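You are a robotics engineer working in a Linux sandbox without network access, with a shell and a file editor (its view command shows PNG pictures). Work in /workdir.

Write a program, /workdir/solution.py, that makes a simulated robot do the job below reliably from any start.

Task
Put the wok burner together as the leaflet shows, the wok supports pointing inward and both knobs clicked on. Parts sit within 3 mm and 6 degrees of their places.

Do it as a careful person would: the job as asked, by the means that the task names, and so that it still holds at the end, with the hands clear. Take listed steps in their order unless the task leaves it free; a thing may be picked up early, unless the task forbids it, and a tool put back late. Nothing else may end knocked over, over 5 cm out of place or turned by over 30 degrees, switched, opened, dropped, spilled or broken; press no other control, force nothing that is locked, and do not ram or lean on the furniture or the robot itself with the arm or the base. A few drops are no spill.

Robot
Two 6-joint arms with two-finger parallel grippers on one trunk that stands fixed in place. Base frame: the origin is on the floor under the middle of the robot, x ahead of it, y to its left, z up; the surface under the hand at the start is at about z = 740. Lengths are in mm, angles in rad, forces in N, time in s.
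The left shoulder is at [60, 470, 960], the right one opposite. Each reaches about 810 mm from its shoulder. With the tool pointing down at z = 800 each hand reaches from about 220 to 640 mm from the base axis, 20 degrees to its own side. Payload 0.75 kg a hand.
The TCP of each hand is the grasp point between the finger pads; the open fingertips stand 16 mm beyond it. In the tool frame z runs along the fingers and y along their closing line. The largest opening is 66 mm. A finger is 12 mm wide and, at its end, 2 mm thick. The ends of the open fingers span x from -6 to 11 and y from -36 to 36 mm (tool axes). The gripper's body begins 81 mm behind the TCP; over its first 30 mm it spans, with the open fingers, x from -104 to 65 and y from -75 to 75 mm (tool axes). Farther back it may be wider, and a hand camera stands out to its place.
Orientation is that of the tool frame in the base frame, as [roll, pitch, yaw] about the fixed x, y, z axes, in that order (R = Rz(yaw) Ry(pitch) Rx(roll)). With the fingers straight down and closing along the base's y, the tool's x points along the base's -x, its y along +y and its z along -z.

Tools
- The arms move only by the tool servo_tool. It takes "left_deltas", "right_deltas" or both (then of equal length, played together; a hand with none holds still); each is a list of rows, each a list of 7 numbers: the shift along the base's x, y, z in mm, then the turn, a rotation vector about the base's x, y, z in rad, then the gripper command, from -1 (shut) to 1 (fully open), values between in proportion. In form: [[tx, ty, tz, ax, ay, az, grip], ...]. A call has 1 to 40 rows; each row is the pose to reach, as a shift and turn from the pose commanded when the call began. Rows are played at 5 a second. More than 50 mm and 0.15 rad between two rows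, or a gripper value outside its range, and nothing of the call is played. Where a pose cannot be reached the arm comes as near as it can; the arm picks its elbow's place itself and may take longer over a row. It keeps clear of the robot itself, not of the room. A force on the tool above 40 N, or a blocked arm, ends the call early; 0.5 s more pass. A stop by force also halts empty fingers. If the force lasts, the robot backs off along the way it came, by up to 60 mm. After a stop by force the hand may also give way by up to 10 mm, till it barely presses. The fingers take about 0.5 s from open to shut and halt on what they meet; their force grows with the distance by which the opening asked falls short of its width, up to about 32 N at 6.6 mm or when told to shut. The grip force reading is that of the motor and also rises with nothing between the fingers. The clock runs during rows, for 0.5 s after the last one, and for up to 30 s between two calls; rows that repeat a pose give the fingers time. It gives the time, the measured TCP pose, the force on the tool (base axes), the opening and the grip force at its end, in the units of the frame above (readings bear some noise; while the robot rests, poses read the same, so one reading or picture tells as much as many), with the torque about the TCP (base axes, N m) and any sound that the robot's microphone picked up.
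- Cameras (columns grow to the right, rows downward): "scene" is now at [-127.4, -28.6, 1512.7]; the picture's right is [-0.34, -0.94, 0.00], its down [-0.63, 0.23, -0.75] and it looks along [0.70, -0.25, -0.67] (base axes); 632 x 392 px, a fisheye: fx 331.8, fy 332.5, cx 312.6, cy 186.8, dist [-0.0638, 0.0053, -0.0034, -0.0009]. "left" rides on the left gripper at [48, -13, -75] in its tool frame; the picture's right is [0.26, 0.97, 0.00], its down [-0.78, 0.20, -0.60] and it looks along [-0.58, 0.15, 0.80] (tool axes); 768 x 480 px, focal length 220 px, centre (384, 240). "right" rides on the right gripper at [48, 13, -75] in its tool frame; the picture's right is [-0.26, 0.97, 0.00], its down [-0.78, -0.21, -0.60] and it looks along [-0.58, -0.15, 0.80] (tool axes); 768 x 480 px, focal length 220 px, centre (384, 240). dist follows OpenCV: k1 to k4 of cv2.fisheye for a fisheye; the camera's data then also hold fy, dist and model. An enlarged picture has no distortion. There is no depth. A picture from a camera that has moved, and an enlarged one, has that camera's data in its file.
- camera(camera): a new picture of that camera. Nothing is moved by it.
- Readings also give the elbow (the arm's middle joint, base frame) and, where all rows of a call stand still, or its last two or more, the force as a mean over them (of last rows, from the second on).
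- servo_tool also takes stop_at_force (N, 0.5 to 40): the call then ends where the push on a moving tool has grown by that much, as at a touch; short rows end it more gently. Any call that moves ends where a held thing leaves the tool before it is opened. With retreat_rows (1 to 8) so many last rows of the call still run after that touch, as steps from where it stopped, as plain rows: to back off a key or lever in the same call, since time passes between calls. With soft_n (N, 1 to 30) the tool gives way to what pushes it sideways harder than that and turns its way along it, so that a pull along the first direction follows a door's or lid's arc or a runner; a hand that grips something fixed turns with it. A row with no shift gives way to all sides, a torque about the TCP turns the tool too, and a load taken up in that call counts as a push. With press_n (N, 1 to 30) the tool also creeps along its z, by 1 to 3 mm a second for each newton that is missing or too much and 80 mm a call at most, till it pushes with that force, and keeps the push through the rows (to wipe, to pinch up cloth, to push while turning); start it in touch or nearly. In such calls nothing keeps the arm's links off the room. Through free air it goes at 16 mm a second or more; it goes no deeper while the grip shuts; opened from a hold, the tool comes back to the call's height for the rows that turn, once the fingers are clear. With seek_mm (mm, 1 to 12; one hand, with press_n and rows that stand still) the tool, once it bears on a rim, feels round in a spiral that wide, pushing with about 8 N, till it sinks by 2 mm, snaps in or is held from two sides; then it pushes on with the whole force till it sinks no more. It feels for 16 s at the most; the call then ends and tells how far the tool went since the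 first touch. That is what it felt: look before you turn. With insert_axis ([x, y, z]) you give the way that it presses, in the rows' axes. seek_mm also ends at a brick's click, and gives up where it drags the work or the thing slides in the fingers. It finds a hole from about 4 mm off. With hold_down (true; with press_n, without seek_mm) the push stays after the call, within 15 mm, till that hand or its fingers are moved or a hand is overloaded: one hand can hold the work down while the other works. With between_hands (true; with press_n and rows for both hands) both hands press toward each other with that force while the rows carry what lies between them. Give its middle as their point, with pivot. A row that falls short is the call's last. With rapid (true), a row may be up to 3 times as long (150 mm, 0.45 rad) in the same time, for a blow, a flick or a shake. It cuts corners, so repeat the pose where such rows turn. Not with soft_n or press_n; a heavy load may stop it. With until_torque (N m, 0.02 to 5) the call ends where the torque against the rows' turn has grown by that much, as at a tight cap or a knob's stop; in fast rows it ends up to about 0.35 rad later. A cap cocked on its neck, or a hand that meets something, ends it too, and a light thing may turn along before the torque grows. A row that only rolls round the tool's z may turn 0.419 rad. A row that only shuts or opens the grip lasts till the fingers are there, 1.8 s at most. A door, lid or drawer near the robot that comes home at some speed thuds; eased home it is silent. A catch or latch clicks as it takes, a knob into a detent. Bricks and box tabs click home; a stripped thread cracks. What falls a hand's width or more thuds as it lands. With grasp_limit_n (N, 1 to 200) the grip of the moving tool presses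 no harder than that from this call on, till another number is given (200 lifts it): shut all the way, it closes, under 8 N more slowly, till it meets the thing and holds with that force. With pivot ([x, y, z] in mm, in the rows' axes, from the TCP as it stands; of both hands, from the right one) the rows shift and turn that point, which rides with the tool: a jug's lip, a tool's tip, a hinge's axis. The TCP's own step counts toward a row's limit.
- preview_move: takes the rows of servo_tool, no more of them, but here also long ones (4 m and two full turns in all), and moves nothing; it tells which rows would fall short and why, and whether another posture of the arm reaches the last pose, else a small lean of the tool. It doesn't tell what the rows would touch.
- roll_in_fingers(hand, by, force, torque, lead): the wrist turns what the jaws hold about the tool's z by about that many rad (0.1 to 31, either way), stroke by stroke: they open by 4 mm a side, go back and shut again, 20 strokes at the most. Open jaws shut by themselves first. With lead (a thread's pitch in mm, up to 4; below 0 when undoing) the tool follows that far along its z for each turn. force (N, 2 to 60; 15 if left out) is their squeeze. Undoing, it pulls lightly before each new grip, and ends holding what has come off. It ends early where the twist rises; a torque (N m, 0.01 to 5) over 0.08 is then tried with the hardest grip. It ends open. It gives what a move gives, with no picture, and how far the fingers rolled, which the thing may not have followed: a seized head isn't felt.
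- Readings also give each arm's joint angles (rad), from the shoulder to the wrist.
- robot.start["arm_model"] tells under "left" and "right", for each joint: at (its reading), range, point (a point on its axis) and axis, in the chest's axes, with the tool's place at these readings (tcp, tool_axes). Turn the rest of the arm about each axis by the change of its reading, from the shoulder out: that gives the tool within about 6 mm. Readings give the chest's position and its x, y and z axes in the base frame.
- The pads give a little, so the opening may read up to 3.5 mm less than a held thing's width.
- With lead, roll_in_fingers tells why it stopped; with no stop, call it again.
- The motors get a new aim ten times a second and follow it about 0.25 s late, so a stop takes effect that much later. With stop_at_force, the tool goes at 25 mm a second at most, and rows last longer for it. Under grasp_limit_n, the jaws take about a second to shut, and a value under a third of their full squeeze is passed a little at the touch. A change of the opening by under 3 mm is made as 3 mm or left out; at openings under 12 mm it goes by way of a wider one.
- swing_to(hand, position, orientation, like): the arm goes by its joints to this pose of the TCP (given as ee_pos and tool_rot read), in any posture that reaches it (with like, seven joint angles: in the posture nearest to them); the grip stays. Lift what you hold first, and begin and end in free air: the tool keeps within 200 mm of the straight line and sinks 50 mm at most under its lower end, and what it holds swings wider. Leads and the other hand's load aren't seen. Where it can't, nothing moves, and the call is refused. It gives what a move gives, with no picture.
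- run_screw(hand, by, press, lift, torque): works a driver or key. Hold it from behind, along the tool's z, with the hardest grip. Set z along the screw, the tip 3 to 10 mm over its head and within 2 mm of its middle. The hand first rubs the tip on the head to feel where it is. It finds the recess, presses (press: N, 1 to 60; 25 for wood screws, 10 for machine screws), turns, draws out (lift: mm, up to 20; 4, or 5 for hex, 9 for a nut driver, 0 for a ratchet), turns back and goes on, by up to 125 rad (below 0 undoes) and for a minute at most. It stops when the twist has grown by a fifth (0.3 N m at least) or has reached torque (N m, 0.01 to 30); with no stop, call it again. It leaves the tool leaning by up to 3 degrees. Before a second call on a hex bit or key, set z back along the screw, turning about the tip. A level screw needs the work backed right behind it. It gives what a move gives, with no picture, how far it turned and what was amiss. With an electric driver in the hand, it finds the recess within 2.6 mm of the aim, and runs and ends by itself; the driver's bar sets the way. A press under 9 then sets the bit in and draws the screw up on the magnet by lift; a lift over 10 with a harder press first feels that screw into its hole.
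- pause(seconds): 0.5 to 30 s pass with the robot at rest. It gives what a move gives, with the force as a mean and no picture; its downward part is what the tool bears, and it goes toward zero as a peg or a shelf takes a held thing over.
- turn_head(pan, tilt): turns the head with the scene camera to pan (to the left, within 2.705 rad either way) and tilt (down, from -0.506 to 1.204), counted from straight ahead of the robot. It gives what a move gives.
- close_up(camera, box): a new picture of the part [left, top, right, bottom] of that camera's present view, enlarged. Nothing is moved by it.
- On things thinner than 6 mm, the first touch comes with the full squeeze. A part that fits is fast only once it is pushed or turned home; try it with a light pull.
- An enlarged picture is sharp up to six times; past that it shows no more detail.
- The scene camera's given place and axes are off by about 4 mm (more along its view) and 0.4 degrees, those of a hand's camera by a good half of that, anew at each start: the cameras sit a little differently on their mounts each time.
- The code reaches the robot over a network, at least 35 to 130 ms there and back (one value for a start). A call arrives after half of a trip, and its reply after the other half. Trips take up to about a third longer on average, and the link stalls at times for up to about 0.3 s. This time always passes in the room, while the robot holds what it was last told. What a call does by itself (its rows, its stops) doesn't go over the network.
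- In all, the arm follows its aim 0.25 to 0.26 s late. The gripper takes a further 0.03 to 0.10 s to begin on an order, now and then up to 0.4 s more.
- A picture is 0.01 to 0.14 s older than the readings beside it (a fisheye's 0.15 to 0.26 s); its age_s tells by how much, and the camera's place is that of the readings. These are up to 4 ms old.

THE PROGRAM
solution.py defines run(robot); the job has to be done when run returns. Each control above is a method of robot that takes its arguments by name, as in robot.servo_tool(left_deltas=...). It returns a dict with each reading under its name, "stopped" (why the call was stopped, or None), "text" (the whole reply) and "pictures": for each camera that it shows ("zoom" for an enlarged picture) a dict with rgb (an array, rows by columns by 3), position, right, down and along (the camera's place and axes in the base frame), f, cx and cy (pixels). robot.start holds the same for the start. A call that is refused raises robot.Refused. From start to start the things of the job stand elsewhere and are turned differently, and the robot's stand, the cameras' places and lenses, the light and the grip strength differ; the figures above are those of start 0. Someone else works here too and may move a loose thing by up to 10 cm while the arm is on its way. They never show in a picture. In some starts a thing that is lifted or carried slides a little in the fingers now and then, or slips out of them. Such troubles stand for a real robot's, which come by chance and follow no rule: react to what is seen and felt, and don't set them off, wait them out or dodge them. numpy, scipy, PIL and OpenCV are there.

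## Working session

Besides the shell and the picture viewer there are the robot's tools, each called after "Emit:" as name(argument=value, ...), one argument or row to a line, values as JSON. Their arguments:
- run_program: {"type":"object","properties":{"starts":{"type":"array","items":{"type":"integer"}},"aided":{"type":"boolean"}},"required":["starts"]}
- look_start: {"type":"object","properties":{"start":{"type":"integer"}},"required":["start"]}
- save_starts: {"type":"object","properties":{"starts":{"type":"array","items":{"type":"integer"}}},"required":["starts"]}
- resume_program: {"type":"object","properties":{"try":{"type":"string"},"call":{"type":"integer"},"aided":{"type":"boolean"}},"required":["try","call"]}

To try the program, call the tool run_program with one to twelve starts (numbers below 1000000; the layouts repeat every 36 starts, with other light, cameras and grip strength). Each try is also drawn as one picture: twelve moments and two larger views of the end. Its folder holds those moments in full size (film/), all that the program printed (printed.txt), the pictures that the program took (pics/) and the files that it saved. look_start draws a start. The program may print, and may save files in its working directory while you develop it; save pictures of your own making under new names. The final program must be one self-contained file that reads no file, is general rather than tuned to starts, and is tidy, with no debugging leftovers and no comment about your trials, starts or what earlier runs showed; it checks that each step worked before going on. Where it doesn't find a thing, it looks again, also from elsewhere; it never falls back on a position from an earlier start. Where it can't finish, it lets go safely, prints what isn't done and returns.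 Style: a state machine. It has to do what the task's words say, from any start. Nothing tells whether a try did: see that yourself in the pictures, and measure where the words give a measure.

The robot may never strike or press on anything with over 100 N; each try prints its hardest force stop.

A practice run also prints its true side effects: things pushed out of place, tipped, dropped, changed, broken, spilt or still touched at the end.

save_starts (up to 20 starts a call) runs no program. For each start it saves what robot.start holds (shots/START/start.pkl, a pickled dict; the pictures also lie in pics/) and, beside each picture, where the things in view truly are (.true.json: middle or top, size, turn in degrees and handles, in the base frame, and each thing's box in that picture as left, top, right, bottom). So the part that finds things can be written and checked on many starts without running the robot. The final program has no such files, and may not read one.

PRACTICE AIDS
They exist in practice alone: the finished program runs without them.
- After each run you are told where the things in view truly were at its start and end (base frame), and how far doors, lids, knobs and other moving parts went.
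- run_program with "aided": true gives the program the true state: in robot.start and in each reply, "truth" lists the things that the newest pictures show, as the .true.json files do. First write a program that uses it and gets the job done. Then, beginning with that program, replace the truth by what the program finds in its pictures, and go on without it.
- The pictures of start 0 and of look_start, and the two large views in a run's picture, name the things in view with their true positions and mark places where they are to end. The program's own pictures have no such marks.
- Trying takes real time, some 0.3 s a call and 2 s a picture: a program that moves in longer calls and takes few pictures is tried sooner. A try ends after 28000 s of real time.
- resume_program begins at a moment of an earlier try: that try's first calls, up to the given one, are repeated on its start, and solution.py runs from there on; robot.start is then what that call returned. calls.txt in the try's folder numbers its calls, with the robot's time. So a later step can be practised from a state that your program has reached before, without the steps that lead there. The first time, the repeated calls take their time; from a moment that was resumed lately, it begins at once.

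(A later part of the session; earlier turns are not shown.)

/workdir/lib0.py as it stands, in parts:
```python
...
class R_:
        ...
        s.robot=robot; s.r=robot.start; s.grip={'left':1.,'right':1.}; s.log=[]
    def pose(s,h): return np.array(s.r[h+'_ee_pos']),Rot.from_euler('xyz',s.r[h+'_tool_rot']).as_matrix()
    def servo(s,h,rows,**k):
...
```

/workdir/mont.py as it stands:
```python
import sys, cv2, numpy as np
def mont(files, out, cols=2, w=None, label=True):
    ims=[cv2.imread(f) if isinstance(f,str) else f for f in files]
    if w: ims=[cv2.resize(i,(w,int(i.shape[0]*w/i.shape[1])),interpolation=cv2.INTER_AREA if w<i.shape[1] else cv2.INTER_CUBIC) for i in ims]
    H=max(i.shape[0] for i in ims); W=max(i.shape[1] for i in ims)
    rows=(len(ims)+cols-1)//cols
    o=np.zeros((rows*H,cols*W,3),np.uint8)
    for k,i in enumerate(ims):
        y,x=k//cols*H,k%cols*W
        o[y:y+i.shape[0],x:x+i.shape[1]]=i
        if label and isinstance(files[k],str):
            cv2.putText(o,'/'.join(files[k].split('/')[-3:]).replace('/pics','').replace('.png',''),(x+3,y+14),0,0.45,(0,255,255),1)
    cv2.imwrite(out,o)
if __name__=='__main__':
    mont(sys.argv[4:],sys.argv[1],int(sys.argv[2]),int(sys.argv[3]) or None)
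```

View /workdir/v/a.png

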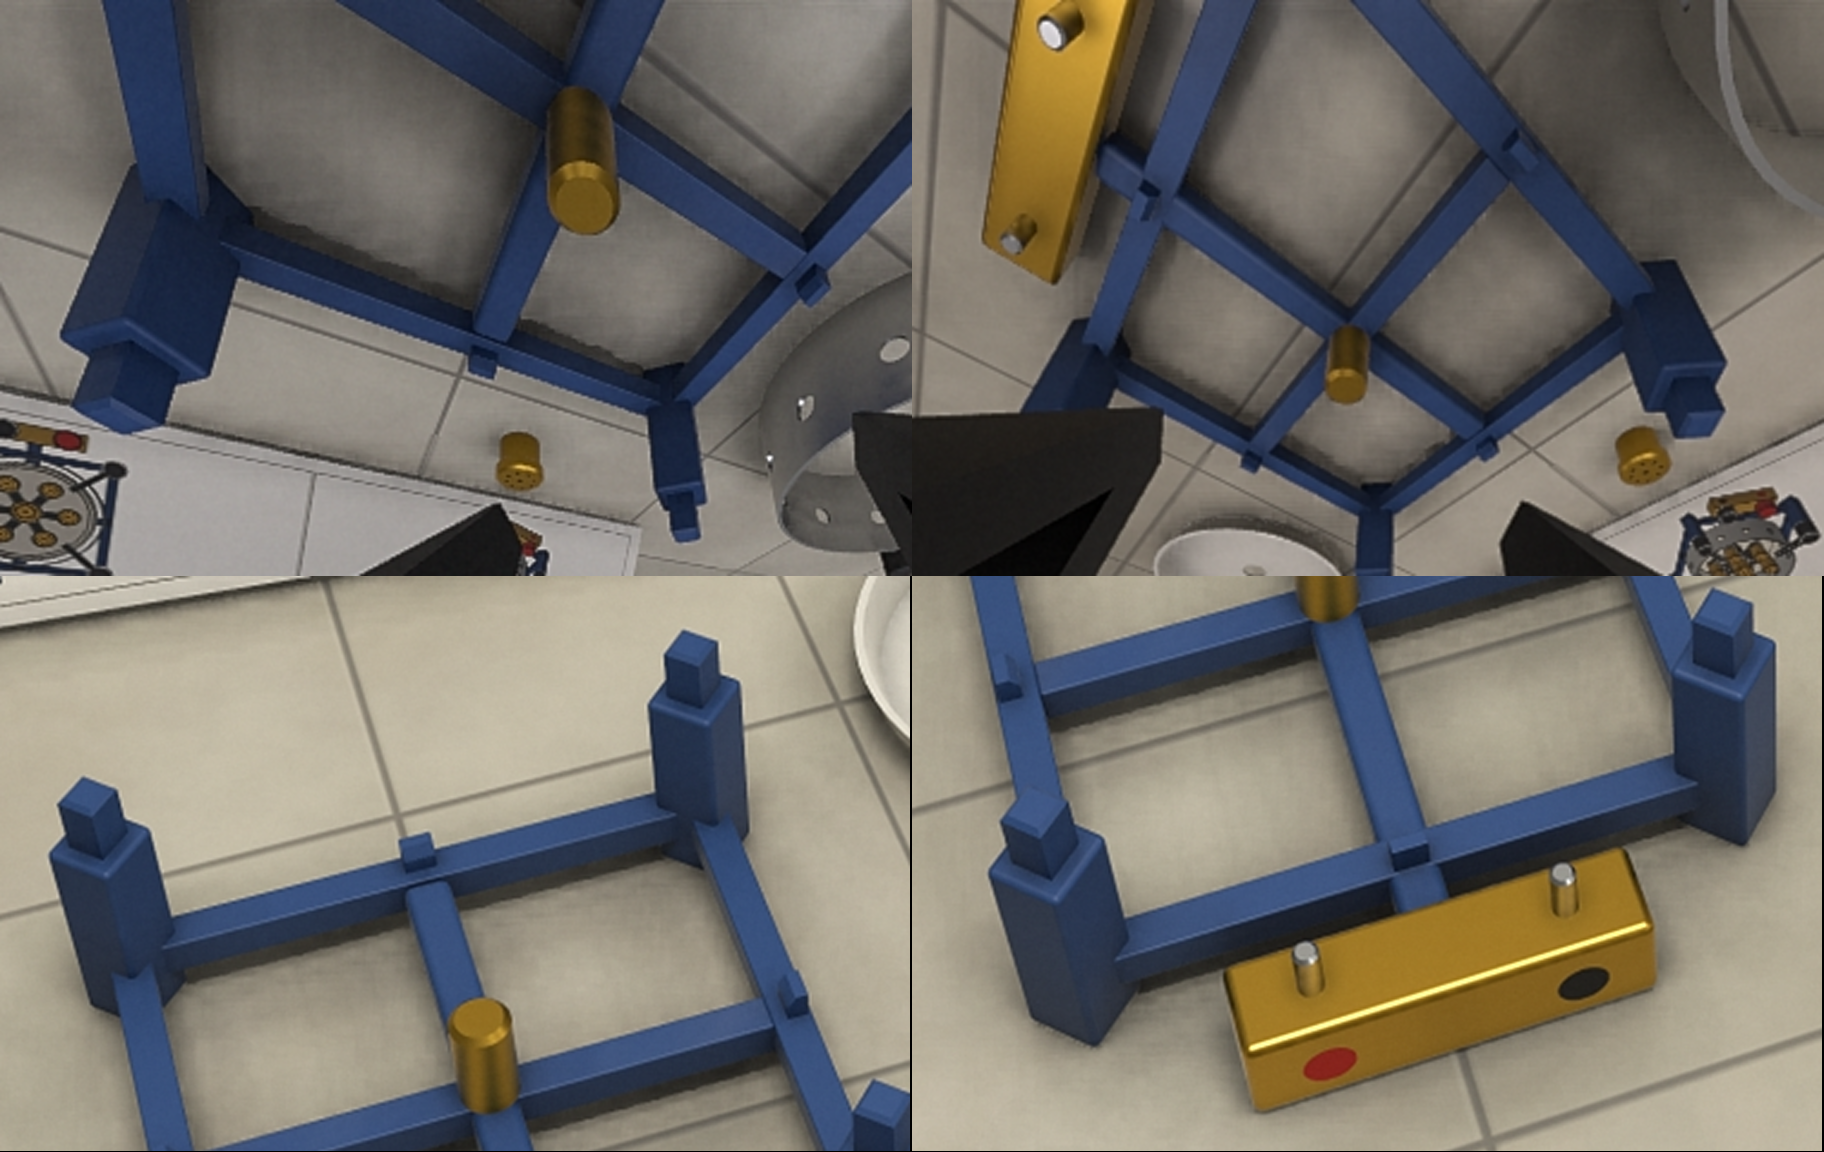

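```bash
cd /workdir; mkdir -p src; cat > src/a_geom.py <<'EOF'
import itertools
import math

import cv2
import numpy as np
from scipy.spatial import ConvexHull
from scipy.spatial.transform import Rotation

cv2.setNumThreads(1)

UP = np.array([0.0, 0.0, 1.0])
DEG = math.pi / 180


# ---------------------------------------------------------------- rigid motions

def rot(vector):
    return cv2.Rodrigues(np.asarray(vector, float))[0]


def rotvec(matrix):
    return Rotation.from_matrix(matrix[:3, :3]).as_rotvec()


def pose(place=(0, 0, 0), turn=None):
    T = np.eye(4)
    T[:3, 3] = place
    if turn is not None:
        T[:3, :3] = turn
    return T


def upright(x, y, z, yaw=0.0):
    return pose((x, y, z), rot(UP * yaw))


def inv(T):
    return pose(-T[:3, :3].T @ T[:3, 3], T[:3, :3].T)


def apply(T, points):
    return np.asarray(points, float) @ T[:3, :3].T + T[:3, 3]


def shifted(T, shift):
    return pose(T[:3, 3] + shift, T[:3, :3])


def twist(pivot, shift, turn):
    """The motion that turns about the pivot and then shifts."""
    R = rot(turn)
    return pose(pivot - R @ pivot + shift, R)


def norm(v):
    return float(np.linalg.norm(v))


def unit(v):
    v = np.asarray(v, float)
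    return v / np.maximum(np.linalg.norm(v, axis=-1, keepdims=True), 1e-12)


def wrap(angle, period=2 * math.pi):
    return (angle + period / 2) % period - period / 2


def yaw_of(T):
    return math.atan2(T[1, 0] - T[0, 1], T[0, 0] + T[1, 1])


def angle_between(a, b):
    return math.atan2(norm(np.cross(a, b)), float(np.dot(a, b)))


def turn_onto(a, b):
    """The shortest rotation vector that takes direction a onto b."""
    return unit(np.cross(a, b)) * angle_between(a, b)

EOF
cat > src/b_shape.py <<'EOF'

# ---------------------------------------------------------------- shapes

BLUE, BRASS, RED, BLACK, STEEL, WHITE, GREY = range(7)


class Shape:
    """A rigid body made of convex blocks and of bodies turned about upright axes."""

    def __init__(self, step=2.0):
        self.step = step
        self.edges = np.zeros((0, 13))     # point, tangent, the two face normals, paint
        self.cones = np.zeros((0, 7))      # x, y, r0, z0, r1, z1, paint
        self.planes = []                   # the faces of each block

    def _add_edges(self, points, tangents, first, second, paint):
        columns = [np.broadcast_to(c, points.shape) for c in (points, tangents, first, second)]
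        self.edges = np.vstack([self.edges, np.c_[np.hstack(columns), np.full(len(points), paint)]])

    def block(self, corners, paint, drawn=True):
        corners = np.asarray(corners, float)
        hull = ConvexHull(corners)
        self.planes.append(np.unique(hull.equations.round(5), axis=0))
        for i, neighbours in enumerate(hull.neighbors if drawn else ()):
            for k, j in enumerate(neighbours):
                first, second = hull.equations[[i, j], :3]
                if j > i and first @ second < 0.999:
                    a, b = corners[np.delete(hull.simplices[i], k)]
                    count = int(norm(b - a) / self.step)
                    along = (np.arange(count)[:, None] + 0.5) / max(count, 1)
                    self._add_edges(a + along * (b - a), unit(b - a), first, second, paint)
        return self

    def box(self, xs, ys, zs, paint, at=np.eye(4), bevel=0.0, drawn=True):
        corners = np.array(list(itertools.product(xs, ys, zs)), float)
        if bevel:
            inward = np.sign(corners.mean(0) - corners) * bevel
            corners = np.vstack([corners + inward * (1 - axis) for axis in np.eye(3)])
        return self.block(apply(at, corners), paint, drawn)

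    def turned(self, profile, paint, x=0.0, y=0.0):
        """The profile lists (radius, height) upward along the outside."""
        profile = np.array(profile, float)
        run = unit(np.diff(profile, axis=0))
        normals = np.c_[run[:, 1], -run[:, 0]]
        for a, b in zip(profile, profile[1:]):
            self.cones = np.vstack([self.cones, [x, y, *a, *b, paint]])
        closed = np.allclose(profile[0], profile[-1])
        for i in range(0 if closed else 1, len(profile) - 1):
            radius, z = profile[i]
            count = int(np.clip(2 * math.pi * radius / self.step, 20, 180))
            angles = np.arange(count) * 2 * math.pi / count
            out = np.c_[np.cos(angles), np.sin(angles), np.zeros(count)]
            faces = [out * n[0] + UP * n[1] for n in (normals[i - 1], normals[i])]
            self._add_edges(out * radius + [x, y, z], np.cross(UP, out), *faces, paint)
        return self

    def outline(self, eye):
        """Points on the contours as seen from the eye, before any hiding.

        Gives points, tangents, outward directions, paints and which are silhouettes."""
        e = self.edges
        sight = unit(eye - e[:, :3])
        first, second = (sight * e[:, 6:9]).sum(1), (sight * e[:, 9:12]).sum(1)
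        sharp = (e[:, 6:9] * e[:, 9:12]).sum(1) < 0.8
        rim = first * second < 0
        keep = rim | (sharp & (np.minimum(first, second) > 0.1))
        rows = [np.c_[e[keep, :6], e[keep, 6:9] + e[keep, 9:12], e[keep, 12], rim[keep]]]
        for x, y, r0, z0, r1, z1, paint in self.cones:
            length = math.hypot(r1 - r0, z1 - z0)
            count = int(length / self.step)
            far = math.hypot(eye[0] - x, eye[1] - y)
            if z1 <= z0 or count == 0 or far < 1e-6:
                continue
            cosine = (r0 + (r1 - r0) * (eye[2] - z0) / (z1 - z0)) / far
            if abs(cosine) >= 1:
                continue
            along = (np.arange(count)[:, None] + 0.5) / count
            for side in (-1, 1):
                angle = math.atan2(eye[1] - y, eye[0] - x) + side * math.acos(cosine)
                out = np.array([math.cos(angle), math.sin(angle), 0.0])
                a, b = out * r0 + [x, y, z0], out * r1 + [x, y, z1]
                rest = np.r_[(b - a) / length, out, paint, 1]
                rows.append(np.c_[a + along * (b - a), np.tile(rest, (count, 1))])
        rows = np.vstack(rows)
        return rows[:, :3], rows[:, 3:6], rows[:, 6:9], rows[:, 9].astype(int), rows[:, 10] > 0

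    def first_hit(self, eye, points):
        """How far each ray from the eye gets, as a share of the way to its point."""
        ray = points - eye
        hit = np.full(len(points), np.inf)
        with np.errstate(divide="ignore", invalid="ignore"):
            for planes in self.planes:
                rate = ray @ planes[:, :3].T
                share = -(planes[:, :3] @ eye + planes[:, 3]) / rate
                enter = np.where(rate < 0, share, 0).max(1)
                leave = np.where(rate >= 0, share, np.inf).min(1)
                hit = np.where((enter < leave) & (enter > 0), np.minimum(hit, enter), hit)
            if len(self.cones):
                x, y, r0, z0, r1, z1, _ = self.cones.T
                dx, dy, dz = ray.T[:, :, None]
                ex, ey = eye[0] - x, eye[1] - y
                flat = z0 == z1
                slope = np.where(flat, 0, (r1 - r0) / (z1 - z0))
                at_eye = r0 + slope * (eye[2] - z0)
                a = dx * dx + dy * dy - (slope * dz) ** 2
                b = dx * ex + dy * ey - slope * dz * at_eye
                root = np.sqrt(b * b - a * (ex * ex + ey * ey - at_eye ** 2))
                for share in ((-b - root) / a, (-b + root) / a):
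                    z = eye[2] + share * dz
                    ok = ~flat & (share > 0) & ((z - z0) * (z - z1) <= 0)
                    hit = np.minimum(hit, np.where(ok, share, np.inf).min(1))
                share = (z0 - eye[2]) / dz
                radius = np.hypot(ex + share * dx, ey + share * dy)
                ok = flat & (share > 0) & ((radius - r0) * (radius - r1) <= 0)
                hit = np.minimum(hit, np.where(ok, share, np.inf).min(1))
        return hit

EOF
cat > src/c_vision.py <<'EOF'

# ---------------------------------------------------------------- pictures

def ramp(x, low, high):
    return np.clip((x - low) / (high - low), 0, 1)


def likeness(rgb, paint):
    """How much each colour, taken relative to the table's, looks like the paint (0 to 1)."""
    r, g, b = np.moveaxis(np.log(rgb + 0.04), -1, 0)
    light = (r + g + b) / 3
    cold, ruddy = b - (r + g) / 2, r - g
    plain = ramp(np.abs(cold - 0.15), 0.55, 0.35) * ramp(np.abs(ruddy + 0.04), 0.35, 0.2)
    if paint == BLUE:
        return ramp(b - r, 0.45, 0.75)
    if paint == BRASS:
        return ramp(-cold, 0.2, 0.5) * ramp(ruddy, 0.6, 0.45)
    if paint == RED:
        return ramp(ruddy, 0.3, 0.55)
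    if paint == BLACK:
        return ramp(light, -0.85, -1.25) * ramp(np.abs(cold - 0.1), 0.65, 0.4) * ramp(ruddy, 0.45, 0.3)
    if paint == WHITE:
        return plain * ramp(light, -1.0, -0.6)
    return plain * ramp(light, -1.7, -1.2)


class View:
    """One picture, with its camera's pose as the robot reads it."""

    def __init__(self, picture, white):
        self.image = picture["rgb"].astype(np.float32) / np.asarray(white, np.float32)
        axes = np.array([picture["right"], picture["down"], picture["along"]], float).T
        self.pose = pose(picture["position"], Rotation.from_matrix(axes).as_matrix())
        self.f = picture["f"]
        self.centre = np.array([picture["cx"], picture["cy"]]) - 0.5
        self.dist = picture.get("dist") if picture.get("model") == "fisheye" else None
        self.size = np.array(self.image.shape[1::-1])
        self.blurred = {}

    @property
    def eye(self):
        return self.pose[:3, 3]

    def project(self, points):
        q = (np.asarray(points, float) - self.eye) @ self.pose[:3, :3]
        flat = q[..., :2] / np.maximum(q[..., 2:], 1.0)
        if self.dist is not None:
            radius = np.linalg.norm(flat, axis=-1, keepdims=True) + 1e-9
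            angle = np.arctan(radius)
            flat *= angle / radius * np.polyval([*self.dist[::-1], 1], angle ** 2)
        return flat * self.f + self.centre

    def rays(self, pixels):
        flat = (np.asarray(pixels, float) - self.centre) / self.f
        return np.concatenate([flat, np.ones_like(flat[..., :1])], -1) @ self.pose[:3, :3].T

    def on_plane(self, pixels, z):
        rays = self.rays(pixels)
        return self.eye + rays * (z - self.eye[2]) / rays[..., 2:]

    def shows(self, pixels, margin=0):
        return ((pixels >= margin) & (pixels <= self.size - 1 - margin)).all(-1)

    def sample(self, pixels, blur=0.7):
        if blur not in self.blurred:
            self.blurred[blur] = cv2.GaussianBlur(self.image, (0, 0), blur)
        grid = np.ascontiguousarray(pixels, np.float32)
        return cv2.remap(self.blurred[blur], grid, None, cv2.INTER_LINEAR, borderMode=cv2.BORDER_REPLICATE)


class Contour:
    """The visible contour points of some bodies in one view, and the picture's edges near them."""

    def __init__(self, view, bodies, screens=(), creases=False):
        eye = view.eye
        pieces = []
        for shape, T in bodies:
            points, tangents, outward, paints, rims = shape.outline(apply(inv(T), eye))
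            pieces.append((apply(T, points), tangents @ T[:3, :3].T, outward @ T[:3, :3].T, paints, rims))
        points, tangents, outward, paints, rims = map(np.concatenate, zip(*pieces))
        normals = np.cross(tangents, unit(points - eye))
        keep = (np.linalg.norm(normals, axis=1) > 0.2) & view.shows(view.project(points), 3)
        keep &= ((points - eye) @ view.pose[:3, 2] > 15) & (rims | creases)
        normals = unit(normals) * np.sign((normals * outward).sum(1) + 1e-9)[:, None]
        points, normals, paints, rims, outward = (a[keep] for a in (points, normals, paints, rims, outward))
        probes = points + 0.25 * np.where(rims[:, None], normals, unit(outward))
        keep = np.ones(len(points), bool)
        for shape, T in (*screens, *bodies):
            back = inv(T)
            keep[keep] = shape.first_hit(apply(back, eye), apply(back, probes[keep])) > 1
        self.view = view
        self.points, self.normals, self.paints, self.rims = (a[keep] for a in (points, normals, paints, rims))
        self.pixels = view.project(self.points)
        plane = self.normals @ view.pose[:3, :2]
        self.across = unit(plane)
        self.gain = view.f / np.linalg.norm(plane, axis=1) / ((self.points - eye) @ view.pose[:3, 2])

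    def search(self, reach, count=3):
        """Looks across the contour for edges, up to reach pixels away; keeps the likeliest."""
        if not len(self.points):
            self.offsets = self.merits = np.zeros((0, count))
            return self
        stride = 1 if reach <= 14 else 2 if reach <= 32 else 4
        steps = np.arange(-int(reach / stride) - 4, int(reach / stride) + 5) * stride
        grid = self.pixels[:, None] + steps[None, :, None] * self.across[:, None]
        side = self.across[:, None, ::-1] * [1.5 * stride, -1.5 * stride]
        line = sum(self.view.sample(grid + k * side, 0.7 * stride) for k in (-1, 0, 1)) / 3
        slope = np.linalg.norm(line[:, 2:] - line[:, :-2], axis=2)
        level = np.linalg.norm(line[:, 1:-1], axis=2) + 0.25
        before, here, after = slope[:, 1:-3], slope[:, 2:-2], slope[:, 3:-1]
        merit = ramp(here / level[:, 2:-2], 0.015, 0.09) * ((here >= before) & (here > after))
        for paint in np.unique(self.paints):
            rows = self.paints == paint
            like = likeness(line[rows], paint)
            inside = np.maximum(like[:, :-6], like[:, 1:-5])
            outside = np.minimum(like[:, 6:], like[:, 5:-1])
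            if paint in (BLUE, BRASS, RED, BLACK):
                fits = np.where(self.rims[rows, None], inside * (1 - 0.8 * outside), 0.6 * inside * outside)
            else:
                fits = 0.2 + 0.8 * inside if paint == STEEL else inside
            merit[rows] *= fits
        merit *= self.view.shows(grid[:, 3:-3], 2)
        places = steps[3:-3] + stride * 0.5 * (before - after) / np.minimum(before - 2 * here + after, -1e-6)
        best = np.argsort(-merit * (1 - 0.3 * np.abs(steps[3:-3]) / reach), axis=1)[:, :count]
        self.offsets = np.take_along_axis(places, best, 1)
        self.merits = np.take_along_axis(merit, best, 1)
        return self

    def jacobian(self, pivot):
        """Pixels across the contour for a shift of the bodies and a turn about the pivot."""
        return np.c_[self.normals, np.cross(self.points - pivot, self.normals)] * self.gain[:, None]


def agreement(offsets, merits, expected, width):
    """For each contour point the edge that agrees best with the expected offset, and its weight."""
    weights = merits / (1 + ((offsets - expected[:, None]) / width) ** 2) ** 2
    best = weights.argmax(1)[:, None]
    return np.take_along_axis(offsets, best, 1)[:, 0], np.take_along_axis(weights, best, 1)[:, 0]

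EOF
cat > dev.py <<'EOF'
import glob, pickle, json, time, sys
for f in sorted(glob.glob('/workdir/src/[a-y]_*.py')): exec(compile(open(f).read(),f,'exec'))
from mont import mont
np.set_printoptions(precision=2,suppress=True,linewidth=200)
def loadpic(f):
    d=json.load(open(f.replace('.png','.json'))); d['rgb']=cv2.imread(f)[:,:,::-1].copy(); return d
def guess_white(rgb):
    a=rgb[::4,::4].reshape(-1,3).astype(float)+1
    m=(a[:,2]/a[:,0]>0.6)&(a[:,2]/a[:,0]<1.15)&(a.sum(1)>180)
    return np.median(a[m],0)
def mkview(p): 
    v=View(p,guess_white(p['rgb'][:p['rgb'].shape[0]//2])); v.rgb=p['rgb']; return v
def draw(view,bodies,screens=(),k=1,creases=True,crop=None,reach=None):
    im=np.clip(view.image*170,0,255).astype(np.uint8)[:,:,::-1].copy()
    o=np.zeros(2)
    if crop is not None: im=im[crop[1]:crop[3],crop[0]:crop[2]]; o=np.array(crop[:2])
    im=cv2.resize(im,None,fx=k,fy=k,interpolation=cv2.INTER_CUBIC)
    c=Contour(view,bodies,screens,creases)
    ok=np.ones(len(c.points))
    if reach: c.search(reach); ok=agreement(c.offsets,c.merits,np.zeros(len(ok)),1.5)[1]
    for p,r,w in zip(c.pixels,c.rims,ok):
        q=((p-o+0.5)*k-0.5)*16
        cv2.circle(im,(int(q[0]),int(q[1])),12,((0,255,0) if r else (255,255,0)) if w>0.3 else (255,0,255),-1,cv2.LINE_AA,4)
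    return im
EOF
cat > fitlib.py <<'EOF'
from dev import *
def fit0(views,bodies,pivot,sig,reaches,screens=(),creases=False,M=None):
    M=np.eye(4) if M is None else M
    for reach in reaches:
        cs=[Contour(v,[(s,M@T) for s,T in bodies],screens,creases and reach<8).search(reach) for v in views]
        pv=apply(M,pivot); J=np.vstack([c.jacobian(pv) for c in cs]); O=np.vstack([c.offsets for c in cs]); W=np.vstack([c.merits for c in cs])
        P=np.diag(1/np.array(sig)**2); x0=np.r_[pv-pivot,rotvec(M)]; x=np.zeros(6)
        for width in np.geomspace(reach*.7,max(reach*.2,0.8),6):
            o,w=agreement(O,W,J@x,width); w=w/max(width/3,1)**2/4
            x=np.linalg.solve(J.T@(J*w[:,None])+P,J.T@(w*o)-P@x0)
        M=twist(pv,x[:3],x[3:])@M
    o,w=agreement(O,W,J@x,1.5)
    return M,w.mean() if len(w) else 0,len(w)
def bundle(make,par,free,obs,iters=4,reach=4,creases=False,sig=1.0):
    """obs: list of [views,T,screens]; optimises shape parameters and per-observation poses."""
    from scipy.spatial import cKDTree
    par=dict(par)
    for it in range(iters):
        sh=make(**par); alt=[make(**{**par,k:par[k]+0.02}) for k in free]
        H=np.eye(len(free))/sig**2; g=np.zeros(len(free)); tot=[]
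        for ob in obs:
            views,T,scr=ob[:3]
            M,q,n=fit0(views,[(sh,T)],T[:3,3],[20]*3+[.3]*3,[reach,3],scr,creases); T=ob[1]=M@T; tot.append(q)
            A=[];Wt=[];Oo=[]
            for v in views:
                c=Contour(v,[(sh,T)],scr,creases).search(reach)
                if len(c.points)<5: continue
                o,w=agreement(c.offsets,c.merits,np.zeros(len(c.points)),max(1,reach/3))
                D=[]
                for a in alt:
                    P,Tn,*_=a.outline(apply(inv(T),v.eye)); P=apply(T,P); d,i=cKDTree(P).query(c.points)
                    D.append(np.where(d<0.1,((P[i]-c.points)*c.normals).sum(1),0)*c.gain/0.02)
                A.append(np.c_[np.array(D).T,c.jacobian(T[:3,3])]);Wt.append(w);Oo.append(o)
            if not A: continue
            A=np.vstack(A);w=np.concatenate(Wt);o=np.concatenate(Oo)
            N=A.T@(A*w[:,None]); b=A.T@(w*o); k=len(free)
            S=np.linalg.inv(N[k:,k:]+np.diag([1e-3]*3+[1]*3))
            H+=N[:k,:k]-N[:k,k:]@S@N[k:,:k]; g+=b[:k]-N[:k,k:]@S@b[k:]
        d=np.linalg.solve(H,g)
        for k,x in zip(free,d): par[k]+=x
        print(it,'q %.3f'%np.mean(tot),{k:round(float(par[k]),2) for k in free},flush=True)
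    print('sd',dict(zip(free,np.sqrt(np.diag(np.linalg.inv(H))).round(2).tolist())))
    return par
EOF
cat > frame0.py <<'EOF'
from fitlib import *
def mkframe(a=90,post=11,ph=76,peg=6,top=90,rw=5,r0=18,r1=30,cw=7,c0=14,c1=26,sr=8.5,sh=62,sc=2,vx0=-138.5,vx1=-110,vy=52,vh=30,v0=0,stx=-124,sty=35,sth=46,stR=4,lug=38):
    s=Shape(3.0)
    for k in range(4):
        side=upright(0,0,0,k*math.pi/2); corner=side@upright(a,a,0,math.pi/4)
        s.box((-post,post),(-post,post),(0,ph),BLUE,corner,bevel=1.0)
        s.box((-peg,peg),(-peg,peg),(ph-1,top),BLUE,corner)
        s.box((a-rw,a+rw),(-88,88),(r0,r1),BLUE,side)
        s.box((88,93),(-5,5),(r1-1,lug),BLUE,side,drawn=False)
    s.box((-112,88),(-cw,cw),(c0,c1),BLUE,bevel=1.0); s.box((-cw,cw),(-88,88),(c0,c1),BLUE,bevel=1.0)
    s.turned([(sr,c1-1),(sr,sh-sc),(sr-sc,sh),(0,sh)],BRASS)
    s.box((vx0,vx1),(-vy,vy),(v0,vh),BRASS,bevel=1.5)
    for y in (-sty,sty): s.turned([(stR,vh),(stR,sth-1),(stR-1,sth),(0,sth)],STEEL,stx,y)
    return s
if __name__=='__main__':
    s=mkframe(); v=mkview(loadpic('runs/002_start0/pics/008_zoom.png')); T=upright(456.5,-95,740)
    t=time.time(); M,q,n=fit0([v],[(s,T)],T[:3,3],[8]*3+[.01]*3,[25,12,6,4]); print(M@T,q,n,time.time()-t)
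    ims=[draw(v,[(s,M@T)],k=1.5)]
    v=mkview(loadpic('runs/004_start2/pics/087_right.png')); T=upright(406.5,-145,740)
    M,q,n=fit0([v],[(s,T)],v.eye,[8]*3+[.06]*3,[30,25,12,6,4]); print(M@T,q,n)
    ims.append(draw(v,[(s,M@T)],k=2,crop=(100,0,620,260)))
    mont(ims,'v/a.png',2)
EOF
python3 frame0.py
```

```text
[[  1.    -0.     0.02 454.89]
 [  0.     1.     0.   -92.13]
 [ -0.02  -0.     1.   745.61]
 [  0.     0.     0.     1.  ]] 0.3580968054171986 995 0.09235310554504395
[[   1.      0.06    0.03  402.52]
 [  -0.06    1.     -0.04 -145.19]
 [  -0.03    0.04    1.    738.87]
 [   0.      0.      0.      1.  ]] 0.5362136003651129 549
```

View /workdir/v/a.png

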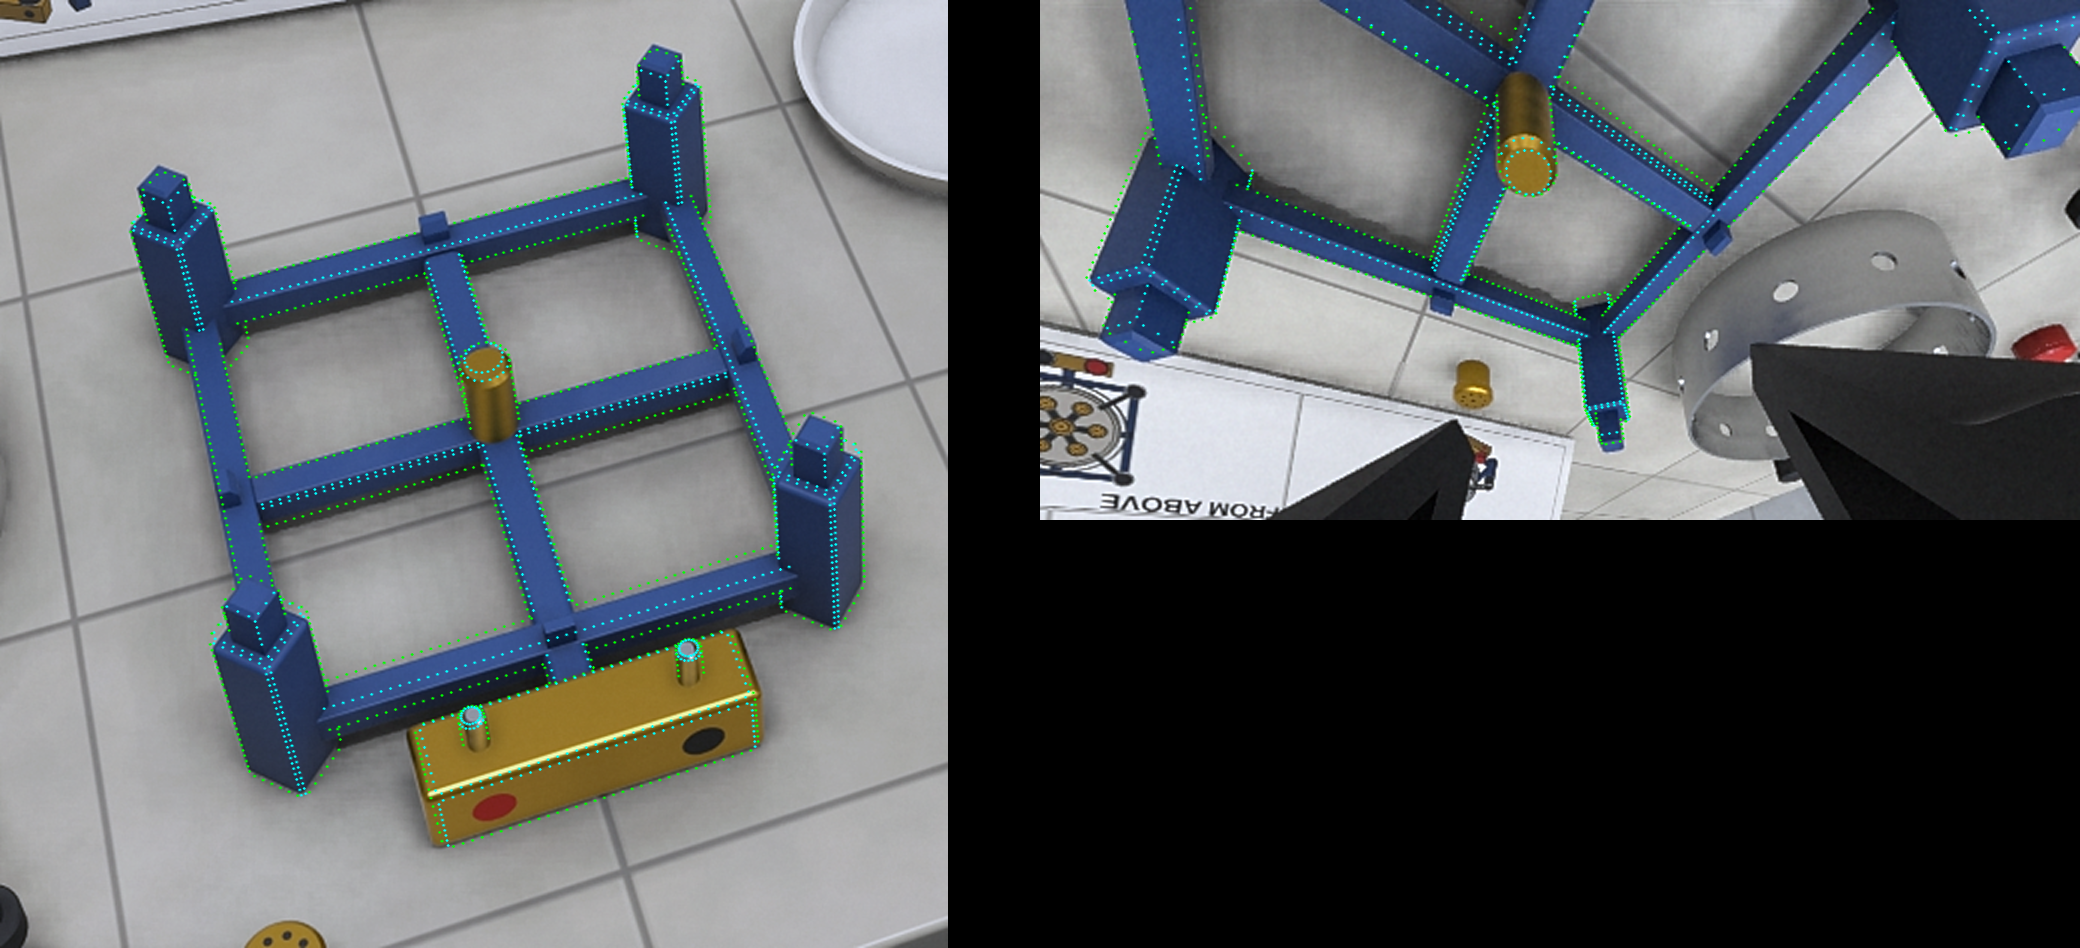

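```bash
cd /workdir; python3 - <<'EOF'
from dev import *
P='runs/005_start0/pics/'
ims=[]
for f in ('085_right','019_right','057_right','133_left'):
    im=cv2.imread(P+f+'.png'); im=np.clip((im/255.)**0.5*300,0,255).astype(np.uint8); im=cv2.resize(im,None,fx=1.25,fy=1.25)
    for x in range(0,768,50): cv2.line(im,(int(x*1.25),0),(int(x*1.25),8),(0,0,255)); cv2.putText(im,str(x),(int(x*1.25),20),0,.35,(0,0,255))
    for y in range(0,480,50): cv2.line(im,(0,int(y*1.25)),(8,int(y*1.25)),(0,0,255)); cv2.putText(im,str(y),(10,int(y*1.25)),0,.35,(0,0,255))
    ims.append(im)
mont(ims,'v/a.png',2)
L=pickle.load(open('runs/004_start2/log.pkl','rb'))
for l in (L[3],L[-1]):
    h=l['cam']; T=pose(l['state'][h+'_ee_pos'],Rotation.from_euler('xyz',l['state'][h+'_tool_rot']).as_matrix())
    np.set_printoptions(precision=4); print(h,inv(T)@mkview(l['pic']).pose)
EOF
```

```text
left [[  0.2556  -0.7749  -0.578   48.2467]
 [  0.9668   0.206    0.1514 -12.6672]
 [  0.0017  -0.5975   0.8018 -75.1856]
 [  0.       0.       0.       1.    ]]
right [[ -0.2553  -0.7756  -0.5773  46.602 ]
 [  0.9669  -0.2046  -0.1527  12.9699]
 [  0.0003  -0.5971   0.8021 -75.3634]
 [  0.       0.       0.       1.    ]]
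```

View /workdir/v/a.png

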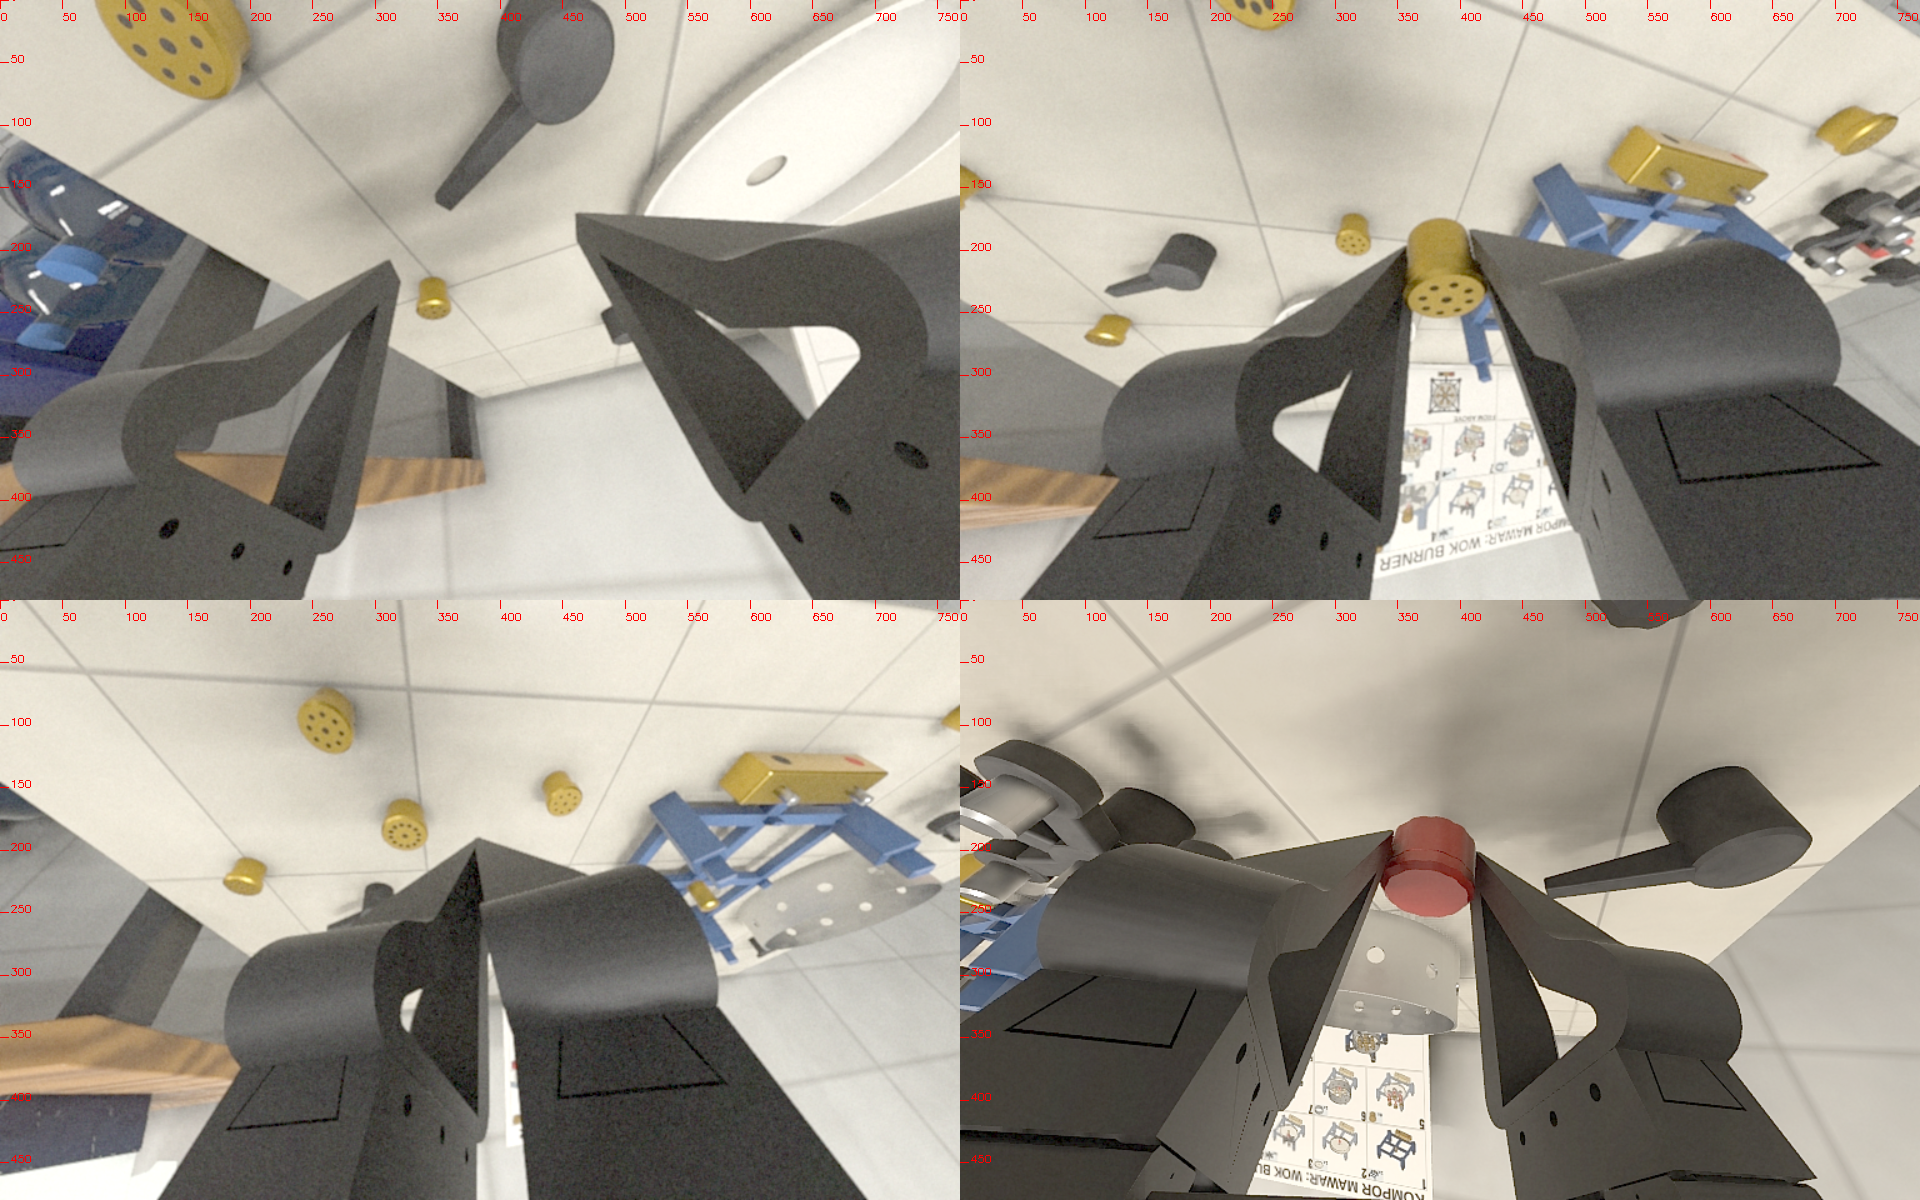

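```bash
cd /workdir; cat > fing.py <<'EOF'
from fitlib import *
Rc=Rotation.from_matrix(np.array([[-.2556,.9668,0],[-.775,-.205,-.5975],[-.578,-.152,.802]]).T).as_matrix(); c=np.array([47.5,13,-75.])
def tri(sgn,obs):
    A=np.zeros((3,3));b=np.zeros(3)
    for g,u,v in obs:
        d=unit(Rc@[(u-383.5)/220,(v-239.5)/220,1]); o=c-[0,sgn*g/2,0]; P=np.eye(3)-np.outer(d,d); A+=P;b+=P@o
    return np.linalg.solve(A,b)*[1,sgn,1]
print('tip',tri(1,[(66,461,171),(22,408,185),(0,382,191)]))
print('base far',tri(-1,[(66,259,423),(22,336,417),(0,381,413)]))
print('bulge in',tri(-1,[(66,107,388),(22,243,373),(0,310,363)]))
print('bulge out',tri(-1,[(66,25,396),(22,130,380),(0,190,370)]))
print('A out',tri(1,[(22,700,310),(0,573,322)]))
print('neck',tri(-1,[(66,188,280),(22,293,268),(0,345,258)]))
def onpl(sgn,g,u,v,y=0):
    d=Rc@[(u-383.5)/220,(v-239.5)/220,1]; t=(sgn*(g/2+y)-c[1])/d[1]; return c+t*d
for u,v in [(311,208),(320,225),(281,418),(265,442),(188,280),(150,292),(120,305),(99,340),(107,388)]: print('B',u,v,onpl(-1,66,u,v))
for u,v in [(461,171),(461,193),(575,400),(572,208),(640,192),(700,205),(738,260)]: print('A',u,v,onpl(1,66,u,v))
EOF
python3 fing.py
```

```text
tip [ 9.49  2.42 12.58]
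base far [-14.63   4.2  -57.64]
bulge in [ 21.8    2.91 -62.06]
bulge out [ 21.39  22.92 -60.9 ]
A out [ 22.23  26.94 -61.84]
neck [ 24.91  -0.28 -45.51]
B 311 208 [  7.64 -33.    17.44]
B 320 225 [ -2.36 -33.    17.6 ]
B 281 418 [-17.56 -33.   -56.03]
B 265 442 [-14.08 -33.   -61.55]
B 188 280 [ 25.86 -33.   -44.66]
B 150 292 [ 29.07 -33.   -50.28]
B 120 305 [ 30.64 -33.   -54.06]
B 99 340 [ 29.   -33.   -58.73]
B 107 388 [ 23.67 -33.   -62.81]
A 461 171 [13.66 33.    3.38]
A 461 193 [ 3.97 33.    5.15]
A 575 400 [ -3.11  33.   -61.45]
A 572 208 [ 28.06  33.   -49.85]
A 640 192 [ 33.6   33.   -56.74]
A 700 205 [ 34.54  33.   -60.91]
A 738 260 [ 32.19  33.   -64.24]
```

```bash
cd /workdir; cat > fing2.py <<'EOF'
from fitlib import *
def mkfing(gap=66,tx0=-6,tx1=6,ty=2,tz=16,nx0=-16,nx1=25,ny=14,by=22,bx=21,bz=-54,br=9.5,y0=0,drawn=False):
    s=Shape(2.0)
    for sg in (-1,1):
        def P(rows): return [(x,sg*(gap/2+y0+y),z) for x,y,z in rows]
        s.block(P([(x,y,tz) for x in (tx0,tx1) for y in (0,ty)]+[(x,y,-45) for x in (nx0,nx1) for y in (0,ny)]),BLACK)
        a=np.arange(8)*np.pi/4
        s.block(P([(bx+br*np.cos(t),y,bz+br*np.sin(t)) for t in a for y in (0,by)]+[(nx0,0,-45),(nx0-2,0,-60),(nx0-2,by,-60)]),BLACK,drawn)
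        s.block(P([(x,y,z) for x in (-16,23) for y in (0,by+2) for z in (-58,-85)]),BLACK,drawn)
    return s
def tool(st,h): return pose(st[h+'_ee_pos'],Rotation.from_euler('xyz',st[h+'_tool_rot']).as_matrix())
if __name__=='__main__':
    obs=[]
    for s in range(20):
        d=pickle.load(open(f'shots/{s}/start.pkl','rb'))
        for h in ('left','right'):
            v=mkview(d['pictures'][h]); T=tool(d,h); v.pose=inv(T)@v.pose; obs.append(v)
    par=dict(tx0=-6,tx1=6,ty=2,nx0=-16,nx1=25,ny=14)
    from scipy.spatial import cKDTree
    for it,reach in enumerate((14,12,8,6,4,4)):
        sh=mkfing(**par); alt=[mkfing(**{**par,k:par[k]+.02}) for k in par]; k=len(par); H=np.eye(k)*.3; g=np.zeros(k); xs=[]
        for v in obs:
            M,q,n=fit0([v],[(sh,np.eye(4))],v.eye,[1.5]*3+[.003]*3,[10,5,3]); xs.append(np.r_[apply(M,v.eye)-v.eye,q])
            c=Contour(v,[(sh,M)]).search(reach); o,w=agreement(c.offsets,c.merits,np.zeros(len(c.points)),max(1,reach/3)); D=[]
            for a in alt:
                P=apply(M,a.outline(apply(inv(M),v.eye))[0]); d,i=cKDTree(P).query(c.points); D.append(np.where(d<0.1,((P[i]-c.points)*c.normals).sum(1),0)*c.gain/0.02)
            A=np.c_[np.array(D).T,c.jacobian(v.eye)[:,:3]]; N=A.T@(A*w[:,None]); b=A.T@(w*o); N[k:,k:]+=np.eye(3)*2; b[k:]-=2*xs[-1][:3]
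            S=np.linalg.inv(N[k:,k:]); H+=N[:k,:k]-N[:k,k:]@S@N[k:,:k]; g+=b[:k]-N[:k,k:]@S@b[k:]
        for kk,x in zip(par,np.linalg.solve(H,g)): par[kk]+=x
        xs=np.array(xs); print({k:round(float(x),2) for k,x in par.items()},xs[0::2].mean(0),xs[1::2].mean(0),xs.std(0))
    ims=[]
    for f,gap,ref in (('085_right',66,1),('019_right',22,1),('057_right',0,1),('133_left',30.8,0)):
        v=mkview(loadpic('runs/005_start0/pics/'+f+'.png')); v.pose=obs[ref].pose
        ims.append(draw(v,[(mkfing(gap,**par,drawn=True),pose(xs[ref][:3]))],k=1.25,creases=False))
    mont(ims,'v/a.png',2)
EOF
python3 fing2.py
```

```text
{'tx0': -1.96, 'tx1': 7.56, 'ty': 2.36, 'nx0': -14.04, 'nx1': 24.59, 'ny': 16.87} [ 1.16 -0.1  -0.45  0.24] [ 0.94 -0.13 -0.18  0.24] [1.03 1.22 0.59 0.05]
{'tx0': -1.17, 'tx1': 8.12, 'ty': 1.55, 'nx0': -13.32, 'nx1': 23.21, 'ny': 20.41} [ 0.26 -0.79 -0.77  0.47] [ 0.01  0.43 -1.03  0.46] [1.27 1.4  0.72 0.07]
{'tx0': -1.01, 'tx1': 8.54, 'ty': 0.41, 'nx0': -13.29, 'nx1': 22.35, 'ny': 22.51} [-0.   -0.99 -0.3   0.56] [-0.16  0.74 -0.89  0.52] [1.31 1.5  0.84 0.08]
{'tx0': -0.86, 'tx1': 8.71, 'ty': 0.04, 'nx0': -13.35, 'nx1': 22.03, 'ny': 23.46} [ 0.01 -1.01 -0.09  0.58] [-0.05  0.55 -0.82  0.53] [1.3  1.32 0.89 0.11]
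{'tx0': -0.8, 'tx1': 8.63, 'ty': 0.21, 'nx0': -13.47, 'nx1': 21.85, 'ny': 23.89} [-0.01 -0.99 -0.01  0.59] [-0.07  0.54 -0.77  0.53] [1.3  1.31 0.9  0.11]
{'tx0': -0.84, 'tx1': 8.55, 'ty': 0.36, 'nx0': -13.55, 'nx1': 21.71, 'ny': 24.18} [ 0.02 -0.97  0.05  0.59] [-0.13  0.75 -0.7   0.55] [1.33 1.5  0.91 0.08]
```

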